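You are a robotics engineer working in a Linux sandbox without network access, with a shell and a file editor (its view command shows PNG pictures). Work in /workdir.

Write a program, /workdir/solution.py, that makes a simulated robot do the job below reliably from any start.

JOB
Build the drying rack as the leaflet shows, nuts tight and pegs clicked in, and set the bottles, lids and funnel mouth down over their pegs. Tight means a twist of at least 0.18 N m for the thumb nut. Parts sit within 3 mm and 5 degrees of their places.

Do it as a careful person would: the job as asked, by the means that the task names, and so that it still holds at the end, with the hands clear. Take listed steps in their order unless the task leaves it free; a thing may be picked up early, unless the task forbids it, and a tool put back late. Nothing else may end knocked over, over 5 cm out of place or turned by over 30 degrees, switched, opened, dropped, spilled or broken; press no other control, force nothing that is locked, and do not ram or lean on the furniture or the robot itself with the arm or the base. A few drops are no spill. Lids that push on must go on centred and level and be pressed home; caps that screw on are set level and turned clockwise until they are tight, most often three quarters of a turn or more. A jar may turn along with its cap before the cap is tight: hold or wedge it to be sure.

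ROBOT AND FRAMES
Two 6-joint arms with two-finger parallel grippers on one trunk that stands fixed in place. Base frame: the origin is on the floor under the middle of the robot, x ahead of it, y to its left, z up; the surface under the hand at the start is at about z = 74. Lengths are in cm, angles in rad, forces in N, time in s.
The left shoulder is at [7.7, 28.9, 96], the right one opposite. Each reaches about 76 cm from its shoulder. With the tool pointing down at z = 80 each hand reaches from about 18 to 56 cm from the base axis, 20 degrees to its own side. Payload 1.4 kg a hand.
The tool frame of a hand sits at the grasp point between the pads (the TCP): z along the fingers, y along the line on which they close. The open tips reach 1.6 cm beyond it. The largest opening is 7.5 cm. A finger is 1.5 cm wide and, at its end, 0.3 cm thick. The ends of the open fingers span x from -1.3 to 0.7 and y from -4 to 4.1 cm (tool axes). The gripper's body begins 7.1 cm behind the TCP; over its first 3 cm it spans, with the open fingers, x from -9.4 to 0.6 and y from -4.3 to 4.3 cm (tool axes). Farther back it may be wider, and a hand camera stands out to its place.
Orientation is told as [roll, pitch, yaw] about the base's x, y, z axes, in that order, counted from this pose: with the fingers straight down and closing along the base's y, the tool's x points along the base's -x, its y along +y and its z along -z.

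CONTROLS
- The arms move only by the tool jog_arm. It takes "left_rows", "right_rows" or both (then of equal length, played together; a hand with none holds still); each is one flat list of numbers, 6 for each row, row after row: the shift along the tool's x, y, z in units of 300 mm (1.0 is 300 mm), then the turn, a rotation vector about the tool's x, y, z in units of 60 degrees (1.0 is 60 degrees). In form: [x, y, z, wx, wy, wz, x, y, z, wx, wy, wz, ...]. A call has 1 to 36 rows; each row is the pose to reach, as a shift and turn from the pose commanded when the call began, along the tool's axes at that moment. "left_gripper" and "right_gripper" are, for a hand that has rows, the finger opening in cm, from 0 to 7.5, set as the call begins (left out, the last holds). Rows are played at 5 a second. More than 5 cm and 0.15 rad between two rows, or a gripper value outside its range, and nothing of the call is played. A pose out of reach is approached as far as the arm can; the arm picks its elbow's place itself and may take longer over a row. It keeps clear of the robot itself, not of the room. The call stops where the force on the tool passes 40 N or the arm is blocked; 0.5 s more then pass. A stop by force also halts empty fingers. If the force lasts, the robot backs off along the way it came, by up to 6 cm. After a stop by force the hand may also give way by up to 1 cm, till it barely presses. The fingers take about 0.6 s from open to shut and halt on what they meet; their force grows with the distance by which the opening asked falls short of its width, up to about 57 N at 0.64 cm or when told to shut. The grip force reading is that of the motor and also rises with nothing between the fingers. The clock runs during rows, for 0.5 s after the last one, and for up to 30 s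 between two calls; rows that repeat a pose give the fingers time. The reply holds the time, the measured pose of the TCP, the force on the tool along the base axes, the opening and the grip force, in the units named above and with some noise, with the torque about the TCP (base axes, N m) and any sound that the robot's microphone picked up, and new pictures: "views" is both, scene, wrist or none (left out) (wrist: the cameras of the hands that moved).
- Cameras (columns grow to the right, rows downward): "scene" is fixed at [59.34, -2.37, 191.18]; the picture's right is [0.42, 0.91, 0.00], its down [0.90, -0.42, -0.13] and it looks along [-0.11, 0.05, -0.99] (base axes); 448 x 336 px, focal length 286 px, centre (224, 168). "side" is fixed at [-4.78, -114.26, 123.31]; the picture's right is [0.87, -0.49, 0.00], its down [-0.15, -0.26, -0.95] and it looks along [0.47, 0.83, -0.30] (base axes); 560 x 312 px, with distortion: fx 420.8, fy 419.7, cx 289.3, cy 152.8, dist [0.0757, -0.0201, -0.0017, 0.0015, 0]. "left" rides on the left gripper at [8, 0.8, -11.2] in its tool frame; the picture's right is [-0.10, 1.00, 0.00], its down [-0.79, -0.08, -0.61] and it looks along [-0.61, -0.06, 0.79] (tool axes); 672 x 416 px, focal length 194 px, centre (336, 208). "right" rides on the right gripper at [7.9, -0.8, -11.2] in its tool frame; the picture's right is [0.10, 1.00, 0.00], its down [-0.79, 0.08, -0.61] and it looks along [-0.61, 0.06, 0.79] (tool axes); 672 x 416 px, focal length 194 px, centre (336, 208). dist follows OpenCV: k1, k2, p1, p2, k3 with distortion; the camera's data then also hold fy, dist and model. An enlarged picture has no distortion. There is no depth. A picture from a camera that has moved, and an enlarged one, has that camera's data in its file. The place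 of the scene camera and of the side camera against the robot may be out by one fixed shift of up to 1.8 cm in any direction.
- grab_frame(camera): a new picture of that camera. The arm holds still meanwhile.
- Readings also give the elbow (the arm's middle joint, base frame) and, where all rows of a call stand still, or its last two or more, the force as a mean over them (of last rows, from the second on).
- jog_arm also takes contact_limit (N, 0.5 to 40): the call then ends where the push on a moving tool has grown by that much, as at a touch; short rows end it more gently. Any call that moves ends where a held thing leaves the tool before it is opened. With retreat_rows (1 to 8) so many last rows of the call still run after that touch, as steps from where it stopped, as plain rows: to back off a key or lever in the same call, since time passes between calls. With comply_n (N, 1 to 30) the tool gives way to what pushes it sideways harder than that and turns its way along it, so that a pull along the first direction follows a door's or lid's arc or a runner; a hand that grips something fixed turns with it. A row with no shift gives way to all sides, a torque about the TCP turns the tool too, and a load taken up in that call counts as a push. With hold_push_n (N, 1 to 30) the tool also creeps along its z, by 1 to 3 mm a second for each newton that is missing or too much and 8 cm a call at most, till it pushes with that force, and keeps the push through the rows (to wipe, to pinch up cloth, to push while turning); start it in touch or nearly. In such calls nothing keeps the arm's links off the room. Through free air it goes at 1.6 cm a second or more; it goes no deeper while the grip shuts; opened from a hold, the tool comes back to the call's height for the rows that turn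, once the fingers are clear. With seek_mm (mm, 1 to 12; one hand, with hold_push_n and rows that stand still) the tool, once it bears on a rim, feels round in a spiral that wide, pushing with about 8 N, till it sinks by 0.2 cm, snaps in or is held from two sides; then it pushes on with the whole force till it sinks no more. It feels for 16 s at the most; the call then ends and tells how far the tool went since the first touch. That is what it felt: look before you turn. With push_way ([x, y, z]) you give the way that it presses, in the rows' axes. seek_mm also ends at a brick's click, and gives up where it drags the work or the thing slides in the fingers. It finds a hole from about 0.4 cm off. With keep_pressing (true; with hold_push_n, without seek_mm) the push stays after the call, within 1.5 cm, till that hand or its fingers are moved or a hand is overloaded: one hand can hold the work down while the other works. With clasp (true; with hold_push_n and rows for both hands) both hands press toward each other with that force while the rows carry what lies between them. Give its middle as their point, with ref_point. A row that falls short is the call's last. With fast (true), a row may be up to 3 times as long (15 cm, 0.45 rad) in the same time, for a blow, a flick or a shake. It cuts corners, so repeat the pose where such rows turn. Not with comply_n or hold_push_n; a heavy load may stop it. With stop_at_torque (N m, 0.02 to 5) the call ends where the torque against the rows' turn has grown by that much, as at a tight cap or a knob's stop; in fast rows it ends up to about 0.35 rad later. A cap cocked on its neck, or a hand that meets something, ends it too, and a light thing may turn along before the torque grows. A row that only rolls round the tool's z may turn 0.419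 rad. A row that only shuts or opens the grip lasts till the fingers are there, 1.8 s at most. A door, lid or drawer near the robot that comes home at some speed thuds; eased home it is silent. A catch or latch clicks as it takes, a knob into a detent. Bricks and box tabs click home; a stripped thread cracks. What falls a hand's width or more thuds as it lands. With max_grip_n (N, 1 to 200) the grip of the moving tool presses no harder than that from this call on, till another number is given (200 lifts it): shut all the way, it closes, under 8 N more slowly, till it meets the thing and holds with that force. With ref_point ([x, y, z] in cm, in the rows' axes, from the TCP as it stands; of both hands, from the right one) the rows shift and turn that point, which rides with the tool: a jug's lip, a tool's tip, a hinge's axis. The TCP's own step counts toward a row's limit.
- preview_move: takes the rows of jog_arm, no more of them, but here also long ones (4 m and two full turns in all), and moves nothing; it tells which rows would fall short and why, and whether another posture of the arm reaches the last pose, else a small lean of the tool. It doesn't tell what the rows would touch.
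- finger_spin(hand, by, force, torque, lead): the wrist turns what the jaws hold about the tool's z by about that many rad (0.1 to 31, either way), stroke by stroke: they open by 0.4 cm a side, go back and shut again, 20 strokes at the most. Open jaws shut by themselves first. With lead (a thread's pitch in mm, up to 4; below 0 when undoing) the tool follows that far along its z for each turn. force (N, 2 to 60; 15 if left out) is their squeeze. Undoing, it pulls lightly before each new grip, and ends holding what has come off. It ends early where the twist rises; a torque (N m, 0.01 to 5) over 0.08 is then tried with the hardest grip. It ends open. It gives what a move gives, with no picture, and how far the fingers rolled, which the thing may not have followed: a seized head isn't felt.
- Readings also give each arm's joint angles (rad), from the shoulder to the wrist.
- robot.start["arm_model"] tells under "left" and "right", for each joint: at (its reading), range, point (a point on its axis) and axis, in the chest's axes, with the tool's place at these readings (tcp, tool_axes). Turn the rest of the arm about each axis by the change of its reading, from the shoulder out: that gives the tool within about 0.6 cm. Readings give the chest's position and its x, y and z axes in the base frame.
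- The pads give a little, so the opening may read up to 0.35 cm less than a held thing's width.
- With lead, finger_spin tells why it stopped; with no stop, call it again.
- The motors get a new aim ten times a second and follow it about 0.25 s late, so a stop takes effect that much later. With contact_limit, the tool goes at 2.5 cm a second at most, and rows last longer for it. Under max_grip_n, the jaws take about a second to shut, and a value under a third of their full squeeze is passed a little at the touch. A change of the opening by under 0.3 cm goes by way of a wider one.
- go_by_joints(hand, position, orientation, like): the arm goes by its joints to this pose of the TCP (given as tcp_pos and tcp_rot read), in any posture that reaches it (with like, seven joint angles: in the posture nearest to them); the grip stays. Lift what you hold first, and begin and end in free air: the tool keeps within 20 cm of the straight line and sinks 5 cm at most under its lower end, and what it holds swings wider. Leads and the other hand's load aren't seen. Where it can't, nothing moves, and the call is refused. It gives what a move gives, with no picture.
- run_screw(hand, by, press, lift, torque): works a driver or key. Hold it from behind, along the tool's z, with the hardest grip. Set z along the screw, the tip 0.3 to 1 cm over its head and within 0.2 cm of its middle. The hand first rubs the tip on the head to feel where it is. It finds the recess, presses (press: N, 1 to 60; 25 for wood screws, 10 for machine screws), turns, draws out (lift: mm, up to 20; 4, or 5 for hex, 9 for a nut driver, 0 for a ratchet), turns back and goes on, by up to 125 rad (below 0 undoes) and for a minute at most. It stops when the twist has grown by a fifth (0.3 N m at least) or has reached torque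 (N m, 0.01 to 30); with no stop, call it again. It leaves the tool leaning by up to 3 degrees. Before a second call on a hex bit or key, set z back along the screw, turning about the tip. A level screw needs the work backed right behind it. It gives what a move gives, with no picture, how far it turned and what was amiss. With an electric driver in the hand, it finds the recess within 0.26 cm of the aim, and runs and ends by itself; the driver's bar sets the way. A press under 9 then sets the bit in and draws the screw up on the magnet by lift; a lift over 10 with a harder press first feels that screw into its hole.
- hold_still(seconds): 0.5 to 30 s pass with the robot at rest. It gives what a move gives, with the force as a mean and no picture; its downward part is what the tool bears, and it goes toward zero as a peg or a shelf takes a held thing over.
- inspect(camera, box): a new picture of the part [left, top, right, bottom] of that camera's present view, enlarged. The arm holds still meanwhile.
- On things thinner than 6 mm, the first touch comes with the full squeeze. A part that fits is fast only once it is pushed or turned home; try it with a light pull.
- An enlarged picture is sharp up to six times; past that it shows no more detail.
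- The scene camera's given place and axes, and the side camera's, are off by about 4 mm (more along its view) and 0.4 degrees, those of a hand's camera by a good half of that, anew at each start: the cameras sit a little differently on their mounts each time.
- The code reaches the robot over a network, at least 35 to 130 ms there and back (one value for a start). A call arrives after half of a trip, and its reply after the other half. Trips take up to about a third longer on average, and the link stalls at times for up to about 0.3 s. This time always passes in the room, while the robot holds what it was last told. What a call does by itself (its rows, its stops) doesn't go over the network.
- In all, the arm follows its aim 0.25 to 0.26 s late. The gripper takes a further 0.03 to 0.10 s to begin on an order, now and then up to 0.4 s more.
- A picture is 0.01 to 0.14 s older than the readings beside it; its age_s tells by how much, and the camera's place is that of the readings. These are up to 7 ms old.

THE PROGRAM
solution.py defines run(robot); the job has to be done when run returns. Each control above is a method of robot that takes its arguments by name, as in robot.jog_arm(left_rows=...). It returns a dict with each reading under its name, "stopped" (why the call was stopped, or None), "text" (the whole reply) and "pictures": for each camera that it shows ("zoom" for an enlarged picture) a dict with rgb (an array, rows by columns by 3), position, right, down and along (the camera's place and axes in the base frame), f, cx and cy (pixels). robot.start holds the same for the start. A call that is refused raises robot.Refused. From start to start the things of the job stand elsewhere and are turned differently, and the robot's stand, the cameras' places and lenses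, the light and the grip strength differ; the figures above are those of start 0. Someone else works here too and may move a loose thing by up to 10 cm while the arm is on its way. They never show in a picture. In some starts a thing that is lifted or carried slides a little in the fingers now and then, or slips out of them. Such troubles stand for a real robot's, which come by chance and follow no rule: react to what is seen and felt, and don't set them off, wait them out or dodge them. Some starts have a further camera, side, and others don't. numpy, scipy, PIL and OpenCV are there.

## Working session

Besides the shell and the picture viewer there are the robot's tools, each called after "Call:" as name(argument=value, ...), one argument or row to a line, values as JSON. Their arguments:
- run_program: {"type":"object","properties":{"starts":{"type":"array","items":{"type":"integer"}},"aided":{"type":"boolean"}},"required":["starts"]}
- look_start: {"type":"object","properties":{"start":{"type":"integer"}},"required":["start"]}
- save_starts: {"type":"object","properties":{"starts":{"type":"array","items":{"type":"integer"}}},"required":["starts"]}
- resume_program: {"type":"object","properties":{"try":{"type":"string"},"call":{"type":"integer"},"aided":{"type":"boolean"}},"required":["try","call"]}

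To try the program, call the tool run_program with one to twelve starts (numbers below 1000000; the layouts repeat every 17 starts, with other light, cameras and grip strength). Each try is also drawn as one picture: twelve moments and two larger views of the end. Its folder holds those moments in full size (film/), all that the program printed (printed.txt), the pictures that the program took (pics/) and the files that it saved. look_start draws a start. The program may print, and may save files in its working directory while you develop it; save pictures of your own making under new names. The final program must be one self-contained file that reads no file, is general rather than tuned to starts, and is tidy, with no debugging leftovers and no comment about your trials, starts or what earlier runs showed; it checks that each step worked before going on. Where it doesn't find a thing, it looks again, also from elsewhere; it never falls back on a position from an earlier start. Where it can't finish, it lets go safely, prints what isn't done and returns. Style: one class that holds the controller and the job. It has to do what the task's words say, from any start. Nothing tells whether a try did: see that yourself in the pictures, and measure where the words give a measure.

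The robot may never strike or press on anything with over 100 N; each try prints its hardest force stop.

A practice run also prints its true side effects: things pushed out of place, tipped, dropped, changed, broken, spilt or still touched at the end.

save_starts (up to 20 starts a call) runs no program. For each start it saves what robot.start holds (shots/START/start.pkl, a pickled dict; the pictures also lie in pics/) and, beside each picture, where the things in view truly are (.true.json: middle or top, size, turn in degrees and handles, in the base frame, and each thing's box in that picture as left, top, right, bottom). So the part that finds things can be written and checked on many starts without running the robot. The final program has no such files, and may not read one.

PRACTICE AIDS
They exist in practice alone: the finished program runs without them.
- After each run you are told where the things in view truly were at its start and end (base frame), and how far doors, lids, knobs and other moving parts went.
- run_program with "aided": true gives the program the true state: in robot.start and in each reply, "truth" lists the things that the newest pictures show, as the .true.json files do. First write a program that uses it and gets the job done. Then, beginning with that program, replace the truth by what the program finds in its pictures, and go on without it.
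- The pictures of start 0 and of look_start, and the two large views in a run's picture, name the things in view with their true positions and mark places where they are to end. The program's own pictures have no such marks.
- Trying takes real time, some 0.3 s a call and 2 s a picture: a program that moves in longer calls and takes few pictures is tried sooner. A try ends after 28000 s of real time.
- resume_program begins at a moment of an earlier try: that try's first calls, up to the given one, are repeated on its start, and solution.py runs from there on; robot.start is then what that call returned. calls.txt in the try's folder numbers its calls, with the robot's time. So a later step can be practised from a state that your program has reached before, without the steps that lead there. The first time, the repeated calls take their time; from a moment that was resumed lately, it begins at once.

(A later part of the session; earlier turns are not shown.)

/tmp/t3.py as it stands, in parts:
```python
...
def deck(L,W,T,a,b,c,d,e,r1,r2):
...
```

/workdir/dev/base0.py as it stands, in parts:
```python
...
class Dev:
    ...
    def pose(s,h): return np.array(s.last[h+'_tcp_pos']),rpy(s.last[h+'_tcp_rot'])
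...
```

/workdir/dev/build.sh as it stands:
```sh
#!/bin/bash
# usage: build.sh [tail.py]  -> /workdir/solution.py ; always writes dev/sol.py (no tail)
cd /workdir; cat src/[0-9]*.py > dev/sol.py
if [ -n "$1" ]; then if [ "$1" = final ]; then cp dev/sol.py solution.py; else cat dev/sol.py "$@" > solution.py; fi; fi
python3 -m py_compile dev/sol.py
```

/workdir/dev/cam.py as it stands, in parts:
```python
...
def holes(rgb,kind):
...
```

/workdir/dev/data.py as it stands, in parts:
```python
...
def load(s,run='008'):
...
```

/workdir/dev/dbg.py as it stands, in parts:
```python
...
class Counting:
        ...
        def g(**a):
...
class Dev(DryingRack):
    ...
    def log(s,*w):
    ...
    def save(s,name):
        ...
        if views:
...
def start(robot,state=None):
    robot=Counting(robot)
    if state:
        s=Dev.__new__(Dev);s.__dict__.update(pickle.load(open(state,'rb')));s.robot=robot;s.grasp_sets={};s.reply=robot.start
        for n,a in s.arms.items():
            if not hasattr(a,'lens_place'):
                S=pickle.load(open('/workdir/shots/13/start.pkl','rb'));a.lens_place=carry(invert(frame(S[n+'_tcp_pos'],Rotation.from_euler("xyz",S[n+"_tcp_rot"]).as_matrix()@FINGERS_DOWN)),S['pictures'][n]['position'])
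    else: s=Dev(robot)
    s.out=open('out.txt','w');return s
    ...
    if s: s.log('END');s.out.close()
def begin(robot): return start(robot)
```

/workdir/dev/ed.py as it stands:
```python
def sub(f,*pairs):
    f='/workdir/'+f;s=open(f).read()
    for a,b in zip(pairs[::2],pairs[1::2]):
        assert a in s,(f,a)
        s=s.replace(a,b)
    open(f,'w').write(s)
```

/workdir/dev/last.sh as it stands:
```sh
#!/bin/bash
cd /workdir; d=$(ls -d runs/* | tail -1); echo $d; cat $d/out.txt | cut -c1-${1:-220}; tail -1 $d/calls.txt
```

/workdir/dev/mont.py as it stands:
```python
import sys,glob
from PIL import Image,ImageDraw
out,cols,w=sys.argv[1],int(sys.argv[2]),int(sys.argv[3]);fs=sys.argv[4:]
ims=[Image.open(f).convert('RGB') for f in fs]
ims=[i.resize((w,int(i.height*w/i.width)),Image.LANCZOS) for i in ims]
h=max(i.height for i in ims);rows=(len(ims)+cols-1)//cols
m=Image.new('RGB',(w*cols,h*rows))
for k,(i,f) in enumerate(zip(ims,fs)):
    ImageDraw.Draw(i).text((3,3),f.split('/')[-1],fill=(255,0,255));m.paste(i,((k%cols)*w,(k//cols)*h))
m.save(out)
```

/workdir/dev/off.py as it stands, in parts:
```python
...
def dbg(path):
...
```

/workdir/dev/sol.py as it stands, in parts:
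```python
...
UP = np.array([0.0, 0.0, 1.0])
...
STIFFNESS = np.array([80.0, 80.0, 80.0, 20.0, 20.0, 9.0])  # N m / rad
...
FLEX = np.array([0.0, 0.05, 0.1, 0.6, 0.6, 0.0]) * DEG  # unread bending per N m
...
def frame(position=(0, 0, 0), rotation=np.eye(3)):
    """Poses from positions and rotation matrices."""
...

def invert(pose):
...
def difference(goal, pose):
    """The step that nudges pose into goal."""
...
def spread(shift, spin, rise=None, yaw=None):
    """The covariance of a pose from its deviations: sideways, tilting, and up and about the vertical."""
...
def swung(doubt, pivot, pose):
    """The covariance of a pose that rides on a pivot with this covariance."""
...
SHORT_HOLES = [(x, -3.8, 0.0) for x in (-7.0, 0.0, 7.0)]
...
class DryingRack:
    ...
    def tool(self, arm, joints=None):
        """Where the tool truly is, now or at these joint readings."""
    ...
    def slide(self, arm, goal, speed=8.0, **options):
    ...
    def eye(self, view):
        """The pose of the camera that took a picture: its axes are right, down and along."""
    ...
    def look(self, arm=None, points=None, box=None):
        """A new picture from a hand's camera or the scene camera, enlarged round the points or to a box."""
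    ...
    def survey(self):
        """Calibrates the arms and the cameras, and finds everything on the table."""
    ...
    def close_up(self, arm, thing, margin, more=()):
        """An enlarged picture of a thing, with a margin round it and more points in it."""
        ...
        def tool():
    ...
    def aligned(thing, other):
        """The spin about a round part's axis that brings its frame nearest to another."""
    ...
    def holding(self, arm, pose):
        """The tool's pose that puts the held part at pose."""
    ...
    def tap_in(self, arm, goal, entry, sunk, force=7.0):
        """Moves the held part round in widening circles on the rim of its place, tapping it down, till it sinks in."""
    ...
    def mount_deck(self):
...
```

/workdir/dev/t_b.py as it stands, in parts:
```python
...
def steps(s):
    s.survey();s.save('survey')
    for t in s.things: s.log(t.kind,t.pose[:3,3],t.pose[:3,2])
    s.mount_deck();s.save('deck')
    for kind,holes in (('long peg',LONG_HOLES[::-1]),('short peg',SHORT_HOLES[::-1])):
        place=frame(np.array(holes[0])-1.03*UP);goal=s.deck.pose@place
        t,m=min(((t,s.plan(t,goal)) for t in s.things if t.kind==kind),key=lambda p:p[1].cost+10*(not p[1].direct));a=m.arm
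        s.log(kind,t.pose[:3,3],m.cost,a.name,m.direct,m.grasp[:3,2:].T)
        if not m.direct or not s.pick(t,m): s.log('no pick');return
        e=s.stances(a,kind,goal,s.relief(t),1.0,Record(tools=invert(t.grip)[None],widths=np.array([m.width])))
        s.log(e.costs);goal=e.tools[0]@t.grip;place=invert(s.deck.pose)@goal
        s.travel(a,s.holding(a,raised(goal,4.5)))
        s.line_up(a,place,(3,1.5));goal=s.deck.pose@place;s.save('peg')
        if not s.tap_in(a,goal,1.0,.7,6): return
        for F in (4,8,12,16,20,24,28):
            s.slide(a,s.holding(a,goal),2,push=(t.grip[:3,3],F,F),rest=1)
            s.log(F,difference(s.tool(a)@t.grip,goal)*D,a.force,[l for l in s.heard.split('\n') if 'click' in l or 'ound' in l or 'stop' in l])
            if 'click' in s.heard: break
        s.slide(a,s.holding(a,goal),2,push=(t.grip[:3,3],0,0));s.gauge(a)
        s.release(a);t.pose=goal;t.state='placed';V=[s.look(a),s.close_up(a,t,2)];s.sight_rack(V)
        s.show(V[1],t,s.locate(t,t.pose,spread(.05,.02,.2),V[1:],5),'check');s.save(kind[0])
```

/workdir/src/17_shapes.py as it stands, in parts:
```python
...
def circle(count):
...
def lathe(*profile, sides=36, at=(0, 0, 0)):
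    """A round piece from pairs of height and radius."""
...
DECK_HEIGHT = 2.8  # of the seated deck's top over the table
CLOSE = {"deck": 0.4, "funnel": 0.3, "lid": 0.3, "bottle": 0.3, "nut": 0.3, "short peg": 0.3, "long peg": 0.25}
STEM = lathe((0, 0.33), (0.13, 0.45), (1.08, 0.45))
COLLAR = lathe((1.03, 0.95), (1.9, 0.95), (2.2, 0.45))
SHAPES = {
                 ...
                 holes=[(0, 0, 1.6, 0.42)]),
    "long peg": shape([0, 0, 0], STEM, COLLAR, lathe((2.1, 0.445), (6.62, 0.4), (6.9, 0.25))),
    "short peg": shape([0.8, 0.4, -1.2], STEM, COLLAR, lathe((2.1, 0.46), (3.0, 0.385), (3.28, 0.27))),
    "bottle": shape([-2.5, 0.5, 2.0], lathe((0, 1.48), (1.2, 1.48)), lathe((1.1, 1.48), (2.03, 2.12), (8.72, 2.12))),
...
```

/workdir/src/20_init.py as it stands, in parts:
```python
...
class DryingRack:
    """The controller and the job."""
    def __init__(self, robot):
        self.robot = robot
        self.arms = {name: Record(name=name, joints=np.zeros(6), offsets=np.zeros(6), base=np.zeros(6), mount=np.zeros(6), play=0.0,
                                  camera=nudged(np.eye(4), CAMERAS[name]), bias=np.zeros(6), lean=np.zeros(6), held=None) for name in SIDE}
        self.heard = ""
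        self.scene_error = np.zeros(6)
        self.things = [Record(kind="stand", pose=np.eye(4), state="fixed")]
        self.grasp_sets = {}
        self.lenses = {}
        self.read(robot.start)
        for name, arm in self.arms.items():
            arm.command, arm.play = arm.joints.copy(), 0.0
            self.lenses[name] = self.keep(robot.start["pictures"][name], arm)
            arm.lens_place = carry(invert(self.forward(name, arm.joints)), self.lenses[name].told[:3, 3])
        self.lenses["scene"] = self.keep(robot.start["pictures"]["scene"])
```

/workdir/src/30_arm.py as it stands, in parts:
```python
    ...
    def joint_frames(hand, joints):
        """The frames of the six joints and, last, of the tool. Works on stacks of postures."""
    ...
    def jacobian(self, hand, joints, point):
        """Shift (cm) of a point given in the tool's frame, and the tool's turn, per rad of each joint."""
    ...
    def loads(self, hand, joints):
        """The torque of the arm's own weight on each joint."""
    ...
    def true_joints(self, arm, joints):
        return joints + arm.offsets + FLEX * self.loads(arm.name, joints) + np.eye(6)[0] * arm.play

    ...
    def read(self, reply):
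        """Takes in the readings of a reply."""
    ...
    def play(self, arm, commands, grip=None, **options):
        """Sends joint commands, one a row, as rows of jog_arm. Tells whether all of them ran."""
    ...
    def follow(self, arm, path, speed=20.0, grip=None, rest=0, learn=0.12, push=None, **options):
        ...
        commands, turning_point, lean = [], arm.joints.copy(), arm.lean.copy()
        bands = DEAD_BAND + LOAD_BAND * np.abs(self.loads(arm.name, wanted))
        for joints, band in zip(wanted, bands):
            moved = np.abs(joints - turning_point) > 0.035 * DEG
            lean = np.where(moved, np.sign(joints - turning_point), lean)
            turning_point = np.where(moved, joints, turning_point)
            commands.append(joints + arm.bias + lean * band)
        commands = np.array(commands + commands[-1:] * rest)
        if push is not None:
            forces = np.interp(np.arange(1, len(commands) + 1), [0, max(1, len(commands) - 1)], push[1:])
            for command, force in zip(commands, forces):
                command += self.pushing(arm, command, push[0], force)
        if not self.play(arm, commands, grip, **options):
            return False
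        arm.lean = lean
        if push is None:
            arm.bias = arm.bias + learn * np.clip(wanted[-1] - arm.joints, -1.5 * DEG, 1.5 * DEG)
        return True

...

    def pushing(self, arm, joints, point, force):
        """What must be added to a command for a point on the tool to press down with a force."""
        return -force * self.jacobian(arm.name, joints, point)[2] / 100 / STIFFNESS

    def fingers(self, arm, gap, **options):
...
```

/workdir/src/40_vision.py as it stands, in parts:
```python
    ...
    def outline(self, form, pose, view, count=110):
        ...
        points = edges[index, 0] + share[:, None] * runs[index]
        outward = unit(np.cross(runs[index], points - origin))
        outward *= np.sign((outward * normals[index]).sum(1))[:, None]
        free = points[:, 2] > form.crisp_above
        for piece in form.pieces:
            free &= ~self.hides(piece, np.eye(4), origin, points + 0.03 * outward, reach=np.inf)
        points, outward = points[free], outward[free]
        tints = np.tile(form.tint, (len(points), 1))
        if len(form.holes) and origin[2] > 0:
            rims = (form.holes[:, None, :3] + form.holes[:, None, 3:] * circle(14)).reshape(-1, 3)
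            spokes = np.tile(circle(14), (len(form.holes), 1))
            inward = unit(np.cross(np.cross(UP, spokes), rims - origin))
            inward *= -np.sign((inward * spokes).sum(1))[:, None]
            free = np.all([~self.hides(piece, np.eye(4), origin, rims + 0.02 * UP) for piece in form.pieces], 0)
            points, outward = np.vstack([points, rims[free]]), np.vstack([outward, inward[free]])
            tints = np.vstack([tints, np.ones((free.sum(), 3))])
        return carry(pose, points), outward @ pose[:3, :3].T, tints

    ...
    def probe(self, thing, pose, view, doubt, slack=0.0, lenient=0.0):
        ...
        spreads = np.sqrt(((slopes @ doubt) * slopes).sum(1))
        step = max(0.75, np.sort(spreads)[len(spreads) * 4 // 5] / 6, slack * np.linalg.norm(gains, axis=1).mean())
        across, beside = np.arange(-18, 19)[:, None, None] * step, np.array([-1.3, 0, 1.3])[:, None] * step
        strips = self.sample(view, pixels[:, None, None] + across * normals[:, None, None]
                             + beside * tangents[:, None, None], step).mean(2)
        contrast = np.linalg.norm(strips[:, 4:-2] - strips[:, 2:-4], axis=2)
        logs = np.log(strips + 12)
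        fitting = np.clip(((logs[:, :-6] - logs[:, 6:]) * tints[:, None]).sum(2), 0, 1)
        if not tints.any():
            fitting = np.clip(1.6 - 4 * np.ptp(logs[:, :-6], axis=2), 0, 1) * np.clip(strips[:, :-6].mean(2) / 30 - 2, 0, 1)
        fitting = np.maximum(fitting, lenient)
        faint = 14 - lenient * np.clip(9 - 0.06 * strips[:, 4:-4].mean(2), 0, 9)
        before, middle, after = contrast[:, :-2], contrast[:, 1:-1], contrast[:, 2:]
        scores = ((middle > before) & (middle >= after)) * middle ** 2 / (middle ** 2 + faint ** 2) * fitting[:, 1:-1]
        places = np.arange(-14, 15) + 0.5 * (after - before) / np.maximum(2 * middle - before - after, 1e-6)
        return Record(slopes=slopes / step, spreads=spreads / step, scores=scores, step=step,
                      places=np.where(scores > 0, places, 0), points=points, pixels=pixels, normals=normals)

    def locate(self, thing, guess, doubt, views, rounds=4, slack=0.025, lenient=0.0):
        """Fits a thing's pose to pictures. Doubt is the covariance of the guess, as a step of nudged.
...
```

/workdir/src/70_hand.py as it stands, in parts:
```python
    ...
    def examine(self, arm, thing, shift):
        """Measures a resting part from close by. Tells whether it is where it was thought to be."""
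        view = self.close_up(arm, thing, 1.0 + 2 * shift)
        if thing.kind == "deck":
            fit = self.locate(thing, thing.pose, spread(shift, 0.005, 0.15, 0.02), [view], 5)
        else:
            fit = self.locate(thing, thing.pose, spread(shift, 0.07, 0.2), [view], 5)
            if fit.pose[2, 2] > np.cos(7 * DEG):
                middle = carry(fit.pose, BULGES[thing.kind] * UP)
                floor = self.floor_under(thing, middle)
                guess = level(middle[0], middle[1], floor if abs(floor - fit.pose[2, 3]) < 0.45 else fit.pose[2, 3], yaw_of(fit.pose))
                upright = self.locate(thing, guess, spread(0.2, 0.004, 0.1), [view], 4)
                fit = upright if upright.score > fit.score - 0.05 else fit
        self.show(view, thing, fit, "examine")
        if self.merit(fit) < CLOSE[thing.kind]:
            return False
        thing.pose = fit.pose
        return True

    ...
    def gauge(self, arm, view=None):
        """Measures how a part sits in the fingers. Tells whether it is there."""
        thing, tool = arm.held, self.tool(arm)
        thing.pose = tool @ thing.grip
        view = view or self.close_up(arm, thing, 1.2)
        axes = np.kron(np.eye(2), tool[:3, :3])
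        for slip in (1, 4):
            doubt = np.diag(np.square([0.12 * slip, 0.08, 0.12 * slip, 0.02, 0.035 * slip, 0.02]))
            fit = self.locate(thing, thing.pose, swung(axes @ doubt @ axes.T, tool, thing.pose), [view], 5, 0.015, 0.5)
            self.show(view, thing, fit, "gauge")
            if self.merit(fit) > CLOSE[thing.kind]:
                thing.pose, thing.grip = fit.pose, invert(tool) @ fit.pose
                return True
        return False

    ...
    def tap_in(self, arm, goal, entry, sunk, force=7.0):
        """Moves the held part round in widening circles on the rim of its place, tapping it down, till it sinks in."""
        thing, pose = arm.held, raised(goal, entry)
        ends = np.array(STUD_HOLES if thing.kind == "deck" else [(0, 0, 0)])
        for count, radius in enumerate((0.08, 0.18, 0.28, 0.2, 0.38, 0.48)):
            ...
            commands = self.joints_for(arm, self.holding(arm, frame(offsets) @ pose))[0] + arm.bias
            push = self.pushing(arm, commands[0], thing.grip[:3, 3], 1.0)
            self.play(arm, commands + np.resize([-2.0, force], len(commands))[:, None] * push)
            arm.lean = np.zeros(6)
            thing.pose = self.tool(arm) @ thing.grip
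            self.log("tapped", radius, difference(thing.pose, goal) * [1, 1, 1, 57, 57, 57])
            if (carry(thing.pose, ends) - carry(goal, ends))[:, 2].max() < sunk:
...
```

View /tmp/m.png

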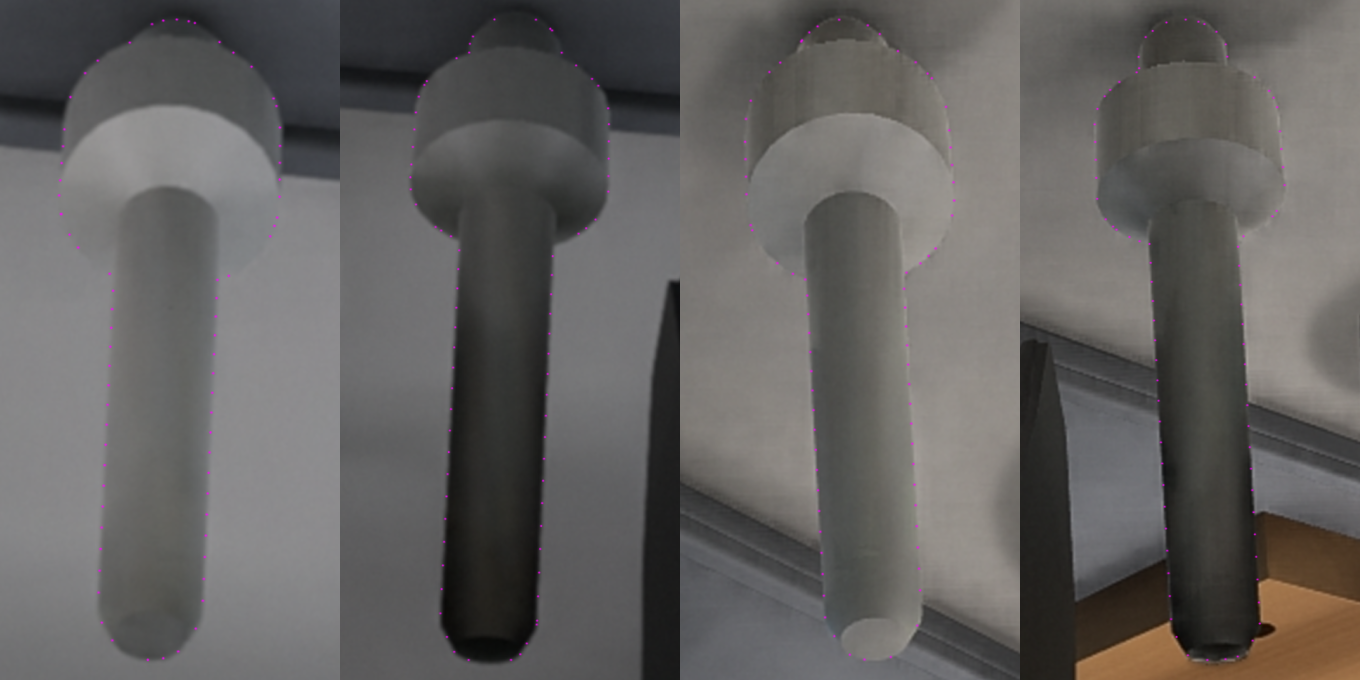

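```bash
cd /workdir; python3 - <<'E'
import sys;sys.path.insert(0,'dev')
from ed import sub
sub('src/17_shapes.py','lathe((0, 0.33), (0.13, 0.45), (1.08, 0.45))','lathe((0, 0.37), (0.11, 0.465), (1.05, 0.465))','lathe((1.03, 0.95), (1.9, 0.95)','lathe((1.0, 0.95), (1.9, 0.95)','lathe((2.1, 0.445), (6.62, 0.4), (6.9, 0.25))','lathe((2.1, 0.445), (6.51, 0.4), (6.75, 0.28))')
sub('src/70_hand.py','spread(shift, 0.07, 0.2), [view], 5)','spread(shift, 0.07, 0.2), [view], 5, 0.015, 0.6)','spread(0.2, 0.004, 0.1), [view], 4)','spread(0.2, 0.004, 0.1), [view], 4, 0.015, 0.6)','[view], 5, 0.015, 0.5)','[view], 5, 0.015, 0.6)',
'''            push = self.pushing(arm, commands[0], thing.grip[:3, 3], 1.0)
            self.play(arm, commands + np.resize([-2.0, force], len(commands))[:, None] * push)
            arm.lean = np.zeros(6)
''','''            torques = self.torques(arm, commands[0], thing.grip[:3, 3])
            self.play(arm, commands + np.resize([-2.0, force], len(commands))[:, None] * torques * (1 / STIFFNESS + FLEX))
            arm.lean, arm.burden = np.zeros(6), force * torques
''')
sub('src/30_arm.py','''    def pushing(self, arm, joints, point, force):
        """What must be added to a command for a point on the tool to press down with a force."""
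        return -force * self.jacobian(arm.name, joints, point)[2] / 100 / STIFFNESS
''','''    def torques(self, arm, joints, point):
        """The joints' torques with which a point on the tool presses down with 1 N."""
        return -self.jacobian(arm.name, joints, point)[2] / 100
''','''        if push is not None:
            forces = np.interp(np.arange(1, len(commands) + 1), [0, max(1, len(commands) - 1)], push[1:])
            for command, force in zip(commands, forces):
                command += self.pushing(arm, command, push[0], force)
''','''        arm.burden = np.zeros(6)
        if push is not None:
            forces = np.interp(np.arange(1, len(commands) + 1), [0, max(1, len(commands) - 1)], push[1:])
            for command, force in zip(commands, forces):
                arm.burden = force * self.torques(arm, command, push[0])
                command += arm.burden * (1 / STIFFNESS + FLEX)
''','''        return joints + arm.offsets + FLEX * self.loads(arm.name, joints) + np.eye(6)[0] * arm.play''','''        return joints + arm.offsets + FLEX * (self.loads(arm.name, joints) - arm.burden) + np.eye(6)[0] * arm.play''')
sub('src/20_init.py','bias=np.zeros(6), lean','burden=np.zeros(6), bias=np.zeros(6), lean')
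s=open('dev/dbg.py').read();a=s.index('        for n,a in s.arms.items():');b=s.index('    else: s=Dev(robot)')
s=s[:a]+"        for a in s.arms.values(): a.__dict__.setdefault('burden',np.zeros(6))\n"+s[b:]
s=s.replace("def begin(robot): return start(robot)","""def begin(robot): return start(robot)
def resume(robot,*paths):
    # picks the saved state whose joints match the robot's
    def miss(p):
        A=pickle.load(open('/workdir/runs/'+p+'.pkl','rb'))['arms']
        return sum(np.linalg.norm(DryingRack.joint_frames(n,a.joints)[-1][:3,3]-robot.start.get(n+'_tcp_pos',0)) for n,a in A.items())
    return start(robot,'/workdir/runs/'+min(paths,key=miss)+'.pkl')""")
open('dev/dbg.py','w').write(s)
sub('dev/t_b.py','''    s.survey();s.save('survey')
    for t in s.things: s.log(t.kind,t.pose[:3,3],t.pose[:3,2])
    s.mount_deck();s.save('deck')
''','','D=[','def begin(robot): return resume(robot,"027_start13/state_deck")\nD=[','1.03*UP','1.0*UP')
E
dev/build.sh dev/dbg.py dev/t_b.py
```

```text
(no output)
```

Call:
resume_program(
  try="027_start13",
  call=95,
)

```text
start 13: the program ran to its end; ended at 164 s after 11 calls; force stops 0; side effects: dr long0 is still touched; picture: runs/028_start13/film.png
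truly, at the start (base frame, cm): drip pan middle [43.6, -3.0, 76.0], turned -90.0 degrees; peg deck middle [41.2, 24.7, 76.2], turned -2.0 degrees; wide-mouth bottle middle [30.3, -28.1, 76.7], turned 90.0 degrees; deep lid middle [43.0, 35.7, 75.9], turned -16.0 degrees; wide-mouth bottle middle [30.3, -35.7, 76.7], turned 90.0 degrees; deep lid middle [61.4, 49.0, 75.3], turned -71.0 degrees; wide-mouth bottle middle [30.3, -43.3, 76.7], turned 90.0 degrees; deep lid middle [29.5, 6.0, 75.3], turned 129.0 degrees; small funnel middle [55.1, 36.2, 77.9], turned -95.0 degrees; thumb nut middle [51.6, -45.8, 75.4], turned 138.0 degrees; thumb nut middle [56.6, -17.0, 74.8], turned -91.0 degrees; long peg middle [57.6, -33.4, 78.0], turned 42.0 degrees; long peg middle [22.1, -12.4, 77.4], turned -97.0 degrees; long peg middle [20.3, -38.3, 77.4], turned 174.0 degrees; long peg middle [40.2, -52.8, 77.4], turned -103.0 degrees; short peg middle [51.0, -35.0, 76.2], turned -97.0 degrees
truly, at the end (base frame, cm): drip pan middle [43.6, -3.0, 76.0], turned -90.0 degrees; peg deck middle [43.5, -2.9, 77.2], turned -90.0 degrees; wide-mouth bottle middle [30.3, -28.1, 76.7], turned 90.0 degrees; deep lid middle [43.0, 35.7, 75.9], turned -16.0 degrees; wide-mouth bottle middle [30.3, -35.7, 76.7], turned 90.0 degrees; deep lid middle [61.4, 49.0, 75.3], turned -71.0 degrees; wide-mouth bottle middle [30.3, -43.3, 76.7], turned 90.0 degrees; deep lid middle [29.5, 6.0, 75.3], turned 129.0 degrees; small funnel middle [55.1, 36.2, 77.9], turned -95.0 degrees; thumb nut middle [51.6, -45.8, 75.4], turned 138.0 degrees; thumb nut middle [56.6, -17.0, 74.8], turned -91.0 degrees; long peg middle [57.5, -33.3, 81.9], turned 42.0 degrees; long peg middle [22.1, -12.4, 77.4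], turned -97.0 degrees; long peg middle [20.3, -38.3, 77.4], turned 174.0 degrees; long peg middle [40.2, -52.8, 77.4], turned -103.0 degrees; short peg middle [51.0, -35.0, 76.2], turned -97.0 degrees
```

```bash
cd /workdir; dev/last.sh | grep -v travel
```

```text
runs/028_start13
[141s c5 #0] long peg [ 58.28 -33.46  74.75] 0.396 right True [[ 0.38  0.   -0.92]
 [-0.08  0.    4.47]]
[156s c5 #3]   (10) examine long peg score 0.52 73 moved [ 0.26  0.01 -0.14  0.29  1.    0.5 ]
[159s c5 #6]   (11) examine long peg score 0.51 80 moved [-0.04 -0.09 -0.03 -0.06 -0.03  0.87]
[160s c5 #7] at grasp [-0.12 -0.03 -0.07  0.13  0.32  0.12]
[162s c5 #9] shut 0.7 0.86 58.4
[164s c5 #11]   (12) gauge long peg score 0.34 45 moved [ 0.1  -0.01 -0.02 -0.05  0.46 -0.06]
[164s c5 #11]   (13) gauge long peg score 0.36 42 moved [ 0.16 -0.   -0.12 -0.26  1.9  -0.13]
[164s c5 #11] no pick
[164s c5 #11] END
106 164.2 s inspect
```

```bash
cd /workdir; python3 dev/mont.py /tmp/m.png 2 672 runs/028_start13/dbg/{012,013}.jpg
```

```text
(no output)
```

View /tmp/m.png

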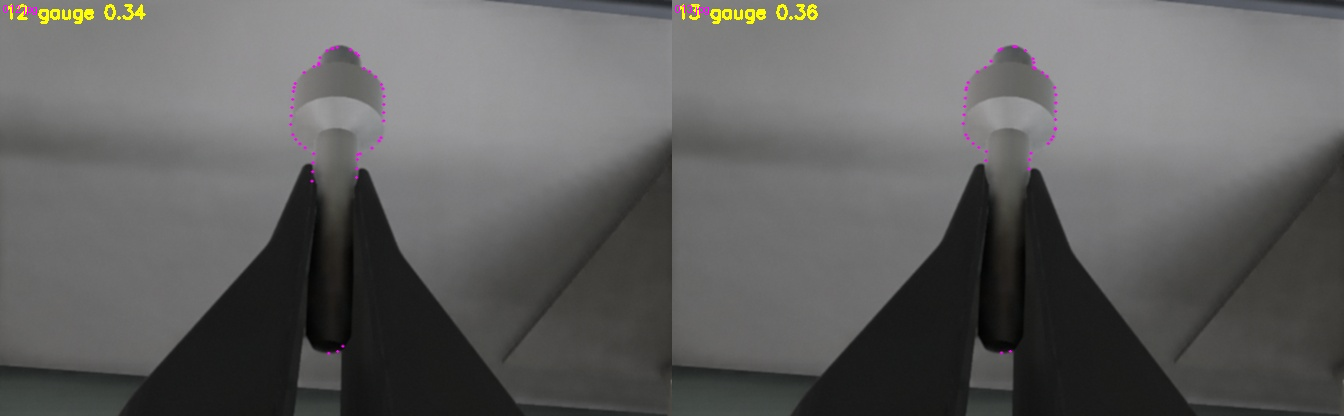

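```bash
cd /workdir; python3 - <<'E'
import sys;sys.path.insert(0,'dev')
from ed import sub
sub('src/17_shapes.py','lathe((2.1, 0.445), (6.51, 0.4), (6.75, 0.28))),','lathe((2.1, 0.445), (6.51, 0.4), (6.75, 0.28)), holes=[(0, 0, 1.9, -0.95)]),',
'(3.0, 0.385), (3.28, 0.27))),','(3.0, 0.385), (3.28, 0.27)), holes=[(0, 0, 1.9, -0.95)]),')
sub('src/40_vision.py','''        if not tints.any():
            fitting = np.clip(1.6 - 4 * np.ptp(logs[:, :-6], axis=2), 0, 1) * np.clip(strips[:, :-6].mean(2) / 30 - 2, 0, 1)
        fitting = np.maximum(fitting, lenient)
''','''        pale = np.clip(1.6 - 4 * np.ptp(logs[:, :-6], axis=2), 0, 1) * np.clip(strips[:, :-6].mean(2) / 30 - 2, 0, 1)
        fitting = np.maximum(np.where(tints.any(1, keepdims=True), fitting, pale), lenient)
''','''        if len(form.holes) and origin[2] > 0:
            rims = (form.holes[:, None, :3] + form.holes[:, None, 3:] * circle(14)).reshape(-1, 3)
            spokes = np.tile(circle(14), (len(form.holes), 1))
''','''        if len(form.holes) and origin[2] > form.holes[0, 2]:
            ring = circle(14 if len(form.holes) > 1 else 24)
            rims = (form.holes[:, None, :3] + form.holes[:, None, 3:] * ring).reshape(-1, 3)
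            spokes = np.tile(ring, (len(form.holes), 1))
''','rims + 0.02 * UP)','rims + 0.03 * UP)')
sub('src/17_shapes.py','"long peg": 0.25}','"long peg": 0.2}')
E
dev/build.sh dev/dbg.py dev/t_b.py; cat > /tmp/a.py <<'E'
from off import *
s,t,v,d=dbg('028_start13/dbg/012');f=s.locate(t,d['guess'],spread(.12,.03),[v],5,.015,.6);print(f.score,f.points,difference(f.pose,d['guess']))
E
dev/py /tmp/a.py
```

```text
0.33175509917585755 62 [ 0.11 -0.   -0.03 -0.    0.01 -0.  ]
```

Call:
resume_program(
  try="027_start13",
  call=95,
)

```text
start 13: the program ran to its end; ended at 251 s after 71 calls; force stops 0; side effects: none; picture: runs/029_start13/film.png
truly, at the start (base frame, cm): drip pan middle [43.6, -3.0, 76.0], turned -90.0 degrees; peg deck middle [41.2, 24.7, 76.2], turned -2.0 degrees; wide-mouth bottle middle [30.3, -28.1, 76.7], turned 90.0 degrees; deep lid middle [43.0, 35.7, 75.9], turned -16.0 degrees; wide-mouth bottle middle [30.3, -35.7, 76.7], turned 90.0 degrees; deep lid middle [61.4, 49.0, 75.3], turned -71.0 degrees; wide-mouth bottle middle [30.3, -43.3, 76.7], turned 90.0 degrees; deep lid middle [29.5, 6.0, 75.3], turned 129.0 degrees; small funnel middle [55.1, 36.2, 77.9], turned -95.0 degrees; thumb nut middle [51.6, -45.8, 75.4], turned 138.0 degrees; thumb nut middle [56.6, -17.0, 74.8], turned -91.0 degrees; long peg middle [57.6, -33.4, 78.0], turned 42.0 degrees; long peg middle [22.1, -12.4, 77.4], turned -97.0 degrees; long peg middle [20.3, -38.3, 77.4], turned 174.0 degrees; long peg middle [40.2, -52.8, 77.4], turned -103.0 degrees; short peg middle [51.0, -35.0, 76.2], turned -97.0 degrees
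truly, at the end (base frame, cm): drip pan middle [43.6, -3.0, 76.0], turned -90.0 degrees; peg deck middle [43.5, -3.1, 77.2], turned -90.0 degrees; wide-mouth bottle middle [30.3, -28.1, 76.7], turned 90.0 degrees; deep lid middle [43.0, 35.7, 75.9], turned -16.0 degrees; wide-mouth bottle middle [30.3, -35.7, 76.7], turned 90.0 degrees; deep lid middle [61.4, 49.0, 75.3], turned -71.0 degrees; wide-mouth bottle middle [30.3, -43.3, 76.7], turned 90.0 degrees; deep lid middle [29.5, 6.0, 75.3], turned 129.0 degrees; small funnel middle [55.1, 36.2, 77.9], turned -95.0 degrees; thumb nut middle [51.6, -45.8, 75.4], turned 138.0 degrees; thumb nut middle [56.6, -17.0, 74.8], turned -91.0 degrees; long peg middle [46.6, -12.4, 79.1], turned 65.0 degrees; long peg middle [22.1, -12.4, 77.4], turned -97.0 degrees; long peg middle [20.3, -38.3, 77.4], turned 174.0 degrees; long peg middle [40.2, -52.8, 77.4], turned -103.0 degrees; short peg middle [39.7, -10.1, 77.3], turned -50.0 degrees
```

```bash
cd /workdir; dev/last.sh | grep -v travel
```

```text
runs/029_start13
[141s c4 #0] long peg [ 58.28 -33.46  74.75] 0.396 right True [[ 0.38  0.   -0.92]
 [-0.08  0.    4.47]]
[156s c5 #3]   (10) examine long peg score 0.49 94 moved [ 0.21 -0.05 -0.11  0.29  1.06  2.17]
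[158s c5 #6]   (11) examine long peg score 0.53 100 moved [ 0.01  0.01 -0.07 -0.02 -0.05 -0.12]
[162s c5 #9] at grasp [ 0.09  0.07 -0.17  0.16  0.06 -0.16]
[164s c5 #11] shut 0.72 0.86 58.1
[166s c5 #13]   (12) gauge long peg score 0.35 61 moved [ 0.05 -0.15 -0.04 -0.8   0.59 -0.14]
[166s c5 #13] [0.01]
[171s c5 #17]   (13) gauge long peg score 0.48 62 moved [-0.04 -0.    0.01  0.04  0.61 -0.11]
[171s c5 #17]   (14) rack deck score 0.66 240 moved [ 0.13  0.07 -0.17  0.08 -0.3  -0.28]
[171s c5 #17] miss 3 [ 0.04  0.26 -0.28  0.16 -0.77  0.37]
[172s c5 #20]   (15) gauge long peg score 0.59 63 moved [-0.01  0.    0.06  0.83 -0.98  0.02]
[172s c6 #20]   (16) rack deck score 0.66 228 moved [ 0.03  0.01 -0.07 -0.03  0.05  0.11]
[172s c6 #20] miss 1.5 [ 0.1   0.04 -0.08 -0.79  0.85  0.01]
[172s c6 #20] SAVED peg call 20
[177s c6 #21] tapped 0.08 [ 0.18 -0.04  0.94  0.39 -0.52 -0.11]
[180s c6 #22] tapped 0.18 [ 0.14 -0.04  0.93  0.18 -0.43 -0.17]
[184s c6 #23] tapped 0.28 [ 0.14 -0.06  0.73  0.04 -0.31 -0.02]
[188s c6 #24] tapped 0.2 [ 0.12 -0.08  0.72 -0.03 -0.16 -0.05]
[192s c6 #25] tapped 0.38 [ 0.15 -0.14  0.7  -0.22 -0.13 -0.11]
[194s c6 #26] 4 [ 0.01 -0.11  0.45 -0.15 -0.   -0.11] [ 1.5  0.  10. ] []
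[195s c6 #27] 8 [ 0.11 -0.1   0.17 -0.09 -0.36 -0.14] [ 0.  -1.3 11.1] []
[196s c6 #28] 12 [ 0.22 -0.07  0.28 -0.1  -0.61 -0.12] [-2.8 -2.2 14.7] []
[197s c6 #29] 16 [ 0.3  -0.06  0.35 -0.12 -0.71 -0.05] [-4.1 -3.1 18.3] []
[199s c6 #30] 20 [ 0.39 -0.07  0.45 -0.24 -0.73 -0.03] [-3.8 -2.3 23.7] []
[200s c6 #31] 24 [ 0.43 -0.05  0.52 -0.15 -0.94 -0.05] [-0.2 -0.7 24. ] []
[201s c6 #32] 28 [ 0.31 -0.15  0.22 -0.3  -0.88 -0.13] [ 0.5 -0.5 26.5] []
[203s c6 #34]   (17) gauge long peg score 0.66 54 moved [ 0.02  0.02 -0.    0.29 -0.23  0.05]
[207s c6 #38]   (18) rack deck score 0.52 233 moved [-0.06 -0.19  0.02  0.25  0.72  0.23]
[207s c6 #38]   (19) check long peg score 0.79 88 moved [-0.04  0.    0.01 -0.18 -0.94 -0.02]
[207s c6 #38] SAVED l call 38
[207s c7 #38] short peg [ 51.77 -35.11  74.8 ] 1.395 right True [[ 0.26  0.   -0.97]
 [-0.32  0.    3.8 ]]
[212s c7 #40]   (20) examine short peg score 0.57 83 moved [ 0.16 -0.01 -0.2   0.79  4.3   1.18]
[214s c8 #43]   (21) examine short peg score 0.51 83 moved [ 0.03 -0.01 -0.03  0.07  0.02  1.47]
[216s c8 #44] at grasp [ 0.    0.07 -0.    0.17 -0.01  0.19]
[218s c8 #46] shut 0.69 0.84 58.0
[220s c8 #48]   (22) gauge short peg score 0.66 52 moved [ 0.16 -0.03 -0.08 -0.21 -1.8   0.05]
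[220s c8 #48] [0.01]
[225s c8 #52]   (23) gauge short peg score 0.66 52 moved [-0.   -0.01  0.   -0.07 -0.04 -0.03]
[225s c8 #52]   (24) rack deck score 0.52 218 moved [ 0.01  0.06  0.06 -0.3  -0.49 -0.11]
[225s c8 #52] miss 3 [-0.07  0.06  0.   -0.27 -0.13 -0.08]
[227s c8 #55]   (25) gauge short peg score 0.63 51 moved [-0.02 -0.01  0.   -0.31  0.43 -0.1 ]
[227s c8 #55]   (26) rack deck score 0.51 189 moved [ 0.03 -0.02 -0.02  0.1  -0.12  0.05]
[227s c8 #55] miss 1.5 [-0.05 -0.08 -0.06  0.04 -0.23 -0.02]
[227s c8 #55] SAVED peg call 55
[231s c8 #56] tapped 0.08 [ 0.12  0.07  0.79  0.08 -0.2  -0.08]
[234s c8 #57] tapped 0.18 [0.06 0.11 0.82 0.2  0.05 0.03]
[238s c8 #58] tapped 0.28 [ 0.13  0.06  0.64  0.32 -0.21 -0.09]
[240s c8 #59] 4 [ 0.07  0.03  0.46  0.29 -0.2   0.05] [ 0.1 -0.4  8.3] []
[241s c8 #60] 8 [ 0.1   0.04  0.15  0.23 -0.3   0.02] [-0.4 -0.8 10.5] []
[242s c8 #61] 12 [ 0.17  0.05  0.1   0.01 -0.3  -0.03] [-3.7 -2.9 13.1] []
[243s c8 #62] 16 [ 0.22  0.14  0.19  0.24 -0.43  0.05] [ 2.3  0.3 13.2] []
[244s c8 #63] 20 [ 0.28  0.13  0.25  0.22 -0.6   0.03] [-1.7 -0.5 18.5] []
[245s c8 #64] 24 [ 0.34  0.14  0.34  0.23 -0.7   0.04] [-0.5 -1.1 22.2] []
[246s c8 #65] 28 [ 0.21  0.08  0.28  0.15 -0.52  0.13] [-0.5 -1.6 25.8] []
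[248s c8 #67]   (27) gauge short peg score 0.7 43 moved [ 0.04 -0.01  0.02 -0.1  -1.06  0.03]
[251s c9 #71]   (28) rack deck score 0.44 190 moved [-0.06  0.04  0.08 -0.16 -0.52 -0.24]
[251s c9 #71]   (29) check short peg score 0.63 72 moved [ 0.04  0.02 -0.06  0.39 -0.22  0.16]
[251s c9 #71] SAVED s call 71
[251s c9 #71] END
166 251.0 s inspect
```

```bash
cd /workdir; cat > dev/t_b.py <<'E'
def begin(robot): return resume(robot,"029_start13/state_peg")
D=[1,1,1,57,57,57]
def steps(s):
    a=s.arms['right'];t=a.held;place=frame(np.array(SHORT_HOLES[2])-UP);goal=s.deck.pose@place;goal=goal@s.aligned(Record(kind='x',pose=goal),t.pose);place=invert(s.deck.pose)@goal
    s.tap_in(a,goal,1.0,.8,6);s.log(s.reply.keys());seen=set()
    for F in (3,6,9,12,16,20,24,28,32,3,-3,-6,0):
        s.slide(a,s.holding(a,goal),2,push=(t.grip[:3,3],F,F),rest=1)
        L=[l for l in s.heard.split('\n') if not l.startswith(('left','right','time','chest'))]
        b=a.burden;a.burden=0*b;raw=difference(s.tool(a)@t.grip,goal)*D;a.burden=b
        V=[s.look(a),s.close_up(a,t,2)];f=s.locate(t,s.tool(a)@t.grip,spread(.1,.02),V[1:],5,.015,.6);g=s.locate(s.deck,s.deck.pose,swung(spread(.2,.01),V[0].eye,s.deck.pose),V,5)
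        s.log(F,'raw',raw,'cor',difference(s.tool(a)@t.grip,goal)*D,'seen',difference(f.pose,g.pose@place)[:3],a.force,L)
E
dev/build.sh dev/dbg.py dev/t_b.py
```

```text
(no output)
```

Call:
resume_program(
  try="029_start13",
  call=150,
)

```text
start 13: the program ran to its end; ended at 251 s after 40 calls; force stops 0; side effects: dr short0 is still touched; picture: runs/030_start13/film.png
truly, at the start (base frame, cm): drip pan middle [43.6, -3.0, 76.0], turned -90.0 degrees; peg deck middle [41.2, 24.7, 76.2], turned -2.0 degrees; wide-mouth bottle middle [30.3, -28.1, 76.7], turned 90.0 degrees; deep lid middle [43.0, 35.7, 75.9], turned -16.0 degrees; wide-mouth bottle middle [30.3, -35.7, 76.7], turned 90.0 degrees; deep lid middle [61.4, 49.0, 75.3], turned -71.0 degrees; wide-mouth bottle middle [30.3, -43.3, 76.7], turned 90.0 degrees; deep lid middle [29.5, 6.0, 75.3], turned 129.0 degrees; small funnel middle [55.1, 36.2, 77.9], turned -95.0 degrees; thumb nut middle [51.6, -45.8, 75.4], turned 138.0 degrees; thumb nut middle [56.6, -17.0, 74.8], turned -91.0 degrees; long peg middle [57.6, -33.4, 78.0], turned 42.0 degrees; long peg middle [22.1, -12.4, 77.4], turned -97.0 degrees; long peg middle [20.3, -38.3, 77.4], turned 174.0 degrees; long peg middle [40.2, -52.8, 77.4], turned -103.0 degrees; short peg middle [51.0, -35.0, 76.2], turned -97.0 degrees
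truly, at the end (base frame, cm): drip pan middle [43.6, -3.0, 76.0], turned -90.0 degrees; peg deck middle [43.5, -3.1, 77.2], turned -90.0 degrees; wide-mouth bottle middle [30.3, -28.1, 76.7], turned 90.0 degrees; deep lid middle [43.0, 35.7, 75.9], turned -16.0 degrees; wide-mouth bottle middle [30.3, -35.7, 76.7], turned 90.0 degrees; deep lid middle [61.4, 49.0, 75.3], turned -71.0 degrees; wide-mouth bottle middle [30.3, -43.3, 76.7], turned 90.0 degrees; deep lid middle [29.5, 6.0, 75.3], turned 129.0 degrees; small funnel middle [55.1, 36.2, 77.9], turned -95.0 degrees; thumb nut middle [51.6, -45.8, 75.4], turned 138.0 degrees; thumb nut middle [56.6, -17.0, 74.8], turned -91.0 degrees; long peg middle [46.6, -12.4, 79.2], turned 65.0 degrees; long peg middle [22.1, -12.4, 77.4], turned -97.0 degrees; long peg middle [20.3, -38.3, 77.4], turned 174.0 degrees; long peg middle [40.2, -52.8, 77.4], turned -103.0 degrees; short peg middle [39.7, -10.1, 77.4], turned -49.0 degrees
```

```bash
cd /workdir; dev/last.sh 400| grep -v travel
```

```text
runs/030_start13
[231s c1 #1] tapped 0.08 [ 0.11  0.04  0.75  0.03 -0.22 -0.11]
[231s c1 #1] dict_keys(['stopped', 'text', 'time_s', 'left_tcp_pos', 'left_tcp_rot', 'left_ft_force', 'left_moment', 'left_finger_gap', 'left_grip_force', 'left_joint angles', 'left_elbow', 'right_tcp_pos', 'right_tcp_rot', 'right_ft_force', 'right_moment', 'right_finger_gap', 'right_grip_force', 'right_joint angles', 'right_elbow', "right joints allow a turn about the tool's z of", 'chest positio
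[233s c1 #4] 3 raw [-0.02  0.02  0.41  0.06  0.01  0.05] cor [ 0.03  0.05  0.47  0.11 -0.06  0.05] seen [0.04 0.02 0.44] [-1.  -0.7  7.1] []
[234s c1 #7] 6 raw [ 0.01 -0.02  0.27 -0.01 -0.14  0.26] cor [ 0.09  0.03  0.39  0.08 -0.3   0.27] seen [0.06 0.02 0.3 ] [0.  0.7 9.3] []
[236s c2 #10] 9 raw [ 0.01 -0.04 -0.12 -0.04 -0.16  0.02] cor [ 0.14  0.04  0.06  0.1  -0.39  0.02] seen [ 0.09  0.04 -0.08] [-1.9 -0.6 10.2] ['heard: snap']
[237s c2 #13] 12 raw [-0.01 -0.04 -0.13 -0.11 -0.01 -0.06] cor [ 0.17  0.07  0.12  0.1  -0.32 -0.05] seen [ 0.09  0.03 -0.08] [-3. -1. 13.] []
[238s c2 #16] 16 raw [-0.02 -0.08 -0.13 -0.17 -0.03  0.06] cor [ 0.26  0.1   0.21  0.15 -0.53  0.07] seen [ 0.09  0.03 -0.07] [ 1.3  0.8 13.5] []
[240s c2 #19] 20 raw [-0.05 -0.1  -0.15 -0.17 -0.04  0.07] cor [ 0.29  0.12  0.28  0.24 -0.65  0.09] seen [ 0.1   0.03 -0.07] [ 2.5  1.  17.7] []
[241s c3 #22] 24 raw [-0.05 -0.14 -0.19 -0.27 -0.09  0.07] cor [ 0.36  0.12  0.32  0.22 -0.83  0.09] seen [ 0.1   0.04 -0.07] [-0.5 -0.9 21. ] []
[243s c3 #25] 28 raw [-0.28 -0.28 -0.33 -0.49  0.24  0.05] cor [ 0.2   0.02  0.26  0.08 -0.62  0.07] seen [ 0.11  0.04 -0.08] [ 0.1  0.3 26.3] []
[244s c3 #28] 32 raw [-0.49 -0.43 -0.71 -0.79  0.65 -0.1 ] cor [ 0.07 -0.08 -0.03 -0.14 -0.33 -0.07] seen [ 0.11  0.04 -0.08] [-0.5  0.8 29. ] []
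[247s c3 #31] 3 raw [ 0.05  0.1  -0.13  0.32 -0.24 -0.12] cor [ 0.1   0.13 -0.07  0.38 -0.33 -0.12] seen [ 0.08  0.03 -0.08] [-2.4 -0.3 -1.6] []
[248s c3 #34] -3 raw [ 0.14  0.11  0.14  0.24 -0.34 -0.06] cor [ 0.09  0.07  0.08  0.18 -0.24 -0.06] seen [ 0.09  0.05 -0.07] [-0.3 -1.3 -4.4] []
[250s c4 #37] -6 raw [ 0.23  0.15  0.2   0.27 -0.44  0.07] cor [ 0.14  0.09  0.07  0.18 -0.28  0.07] seen [ 0.1   0.04 -0.06] [-0.3 -1.2 -3. ] []
[251s c4 #40] 0 raw [ 0.05  0.06 -0.04  0.12 -0.09 -0.04] cor [ 0.05  0.06 -0.04  0.12 -0.09 -0.04] seen [ 0.08  0.03 -0.08] [0.3 0.8 1.6] []
[251s c4 #40] END
190 251.1 s inspect
```

```bash
cd /workdir
python3 - <<'E'
import sys;sys.path.insert(0,'dev')
from ed import sub
sub('src/70_hand.py','torques * (1 / STIFFNESS + FLEX))\n            arm.lean, arm.burden = np.zeros(6), force * torques','torques / STIFFNESS)\n            arm.lean = np.zeros(6)')
sub('src/30_arm.py','        arm.burden = np.zeros(6)\n','','''                arm.burden = force * self.torques(arm, command, push[0])
                command += arm.burden * (1 / STIFFNESS + FLEX)
''','''                command += force * self.torques(arm, command, push[0]) / STIFFNESS
''','FLEX * (self.loads(arm.name, joints) - arm.burden)','FLEX * self.loads(arm.name, joints)')
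sub('src/20_init.py','burden=np.zeros(6), ','')
sub('dev/dbg.py',"        for a in s.arms.values(): a.__dict__.setdefault('burden',np.zeros(6))\n",'')
from PIL import Image
im=Image.open('runs/030_start13/film.png');print(im.size)
w,h=im.size;im.crop((0,int(h*.55),w,h)).save('/tmp/m.png')
E
```

```text
(1280, 1000)
```

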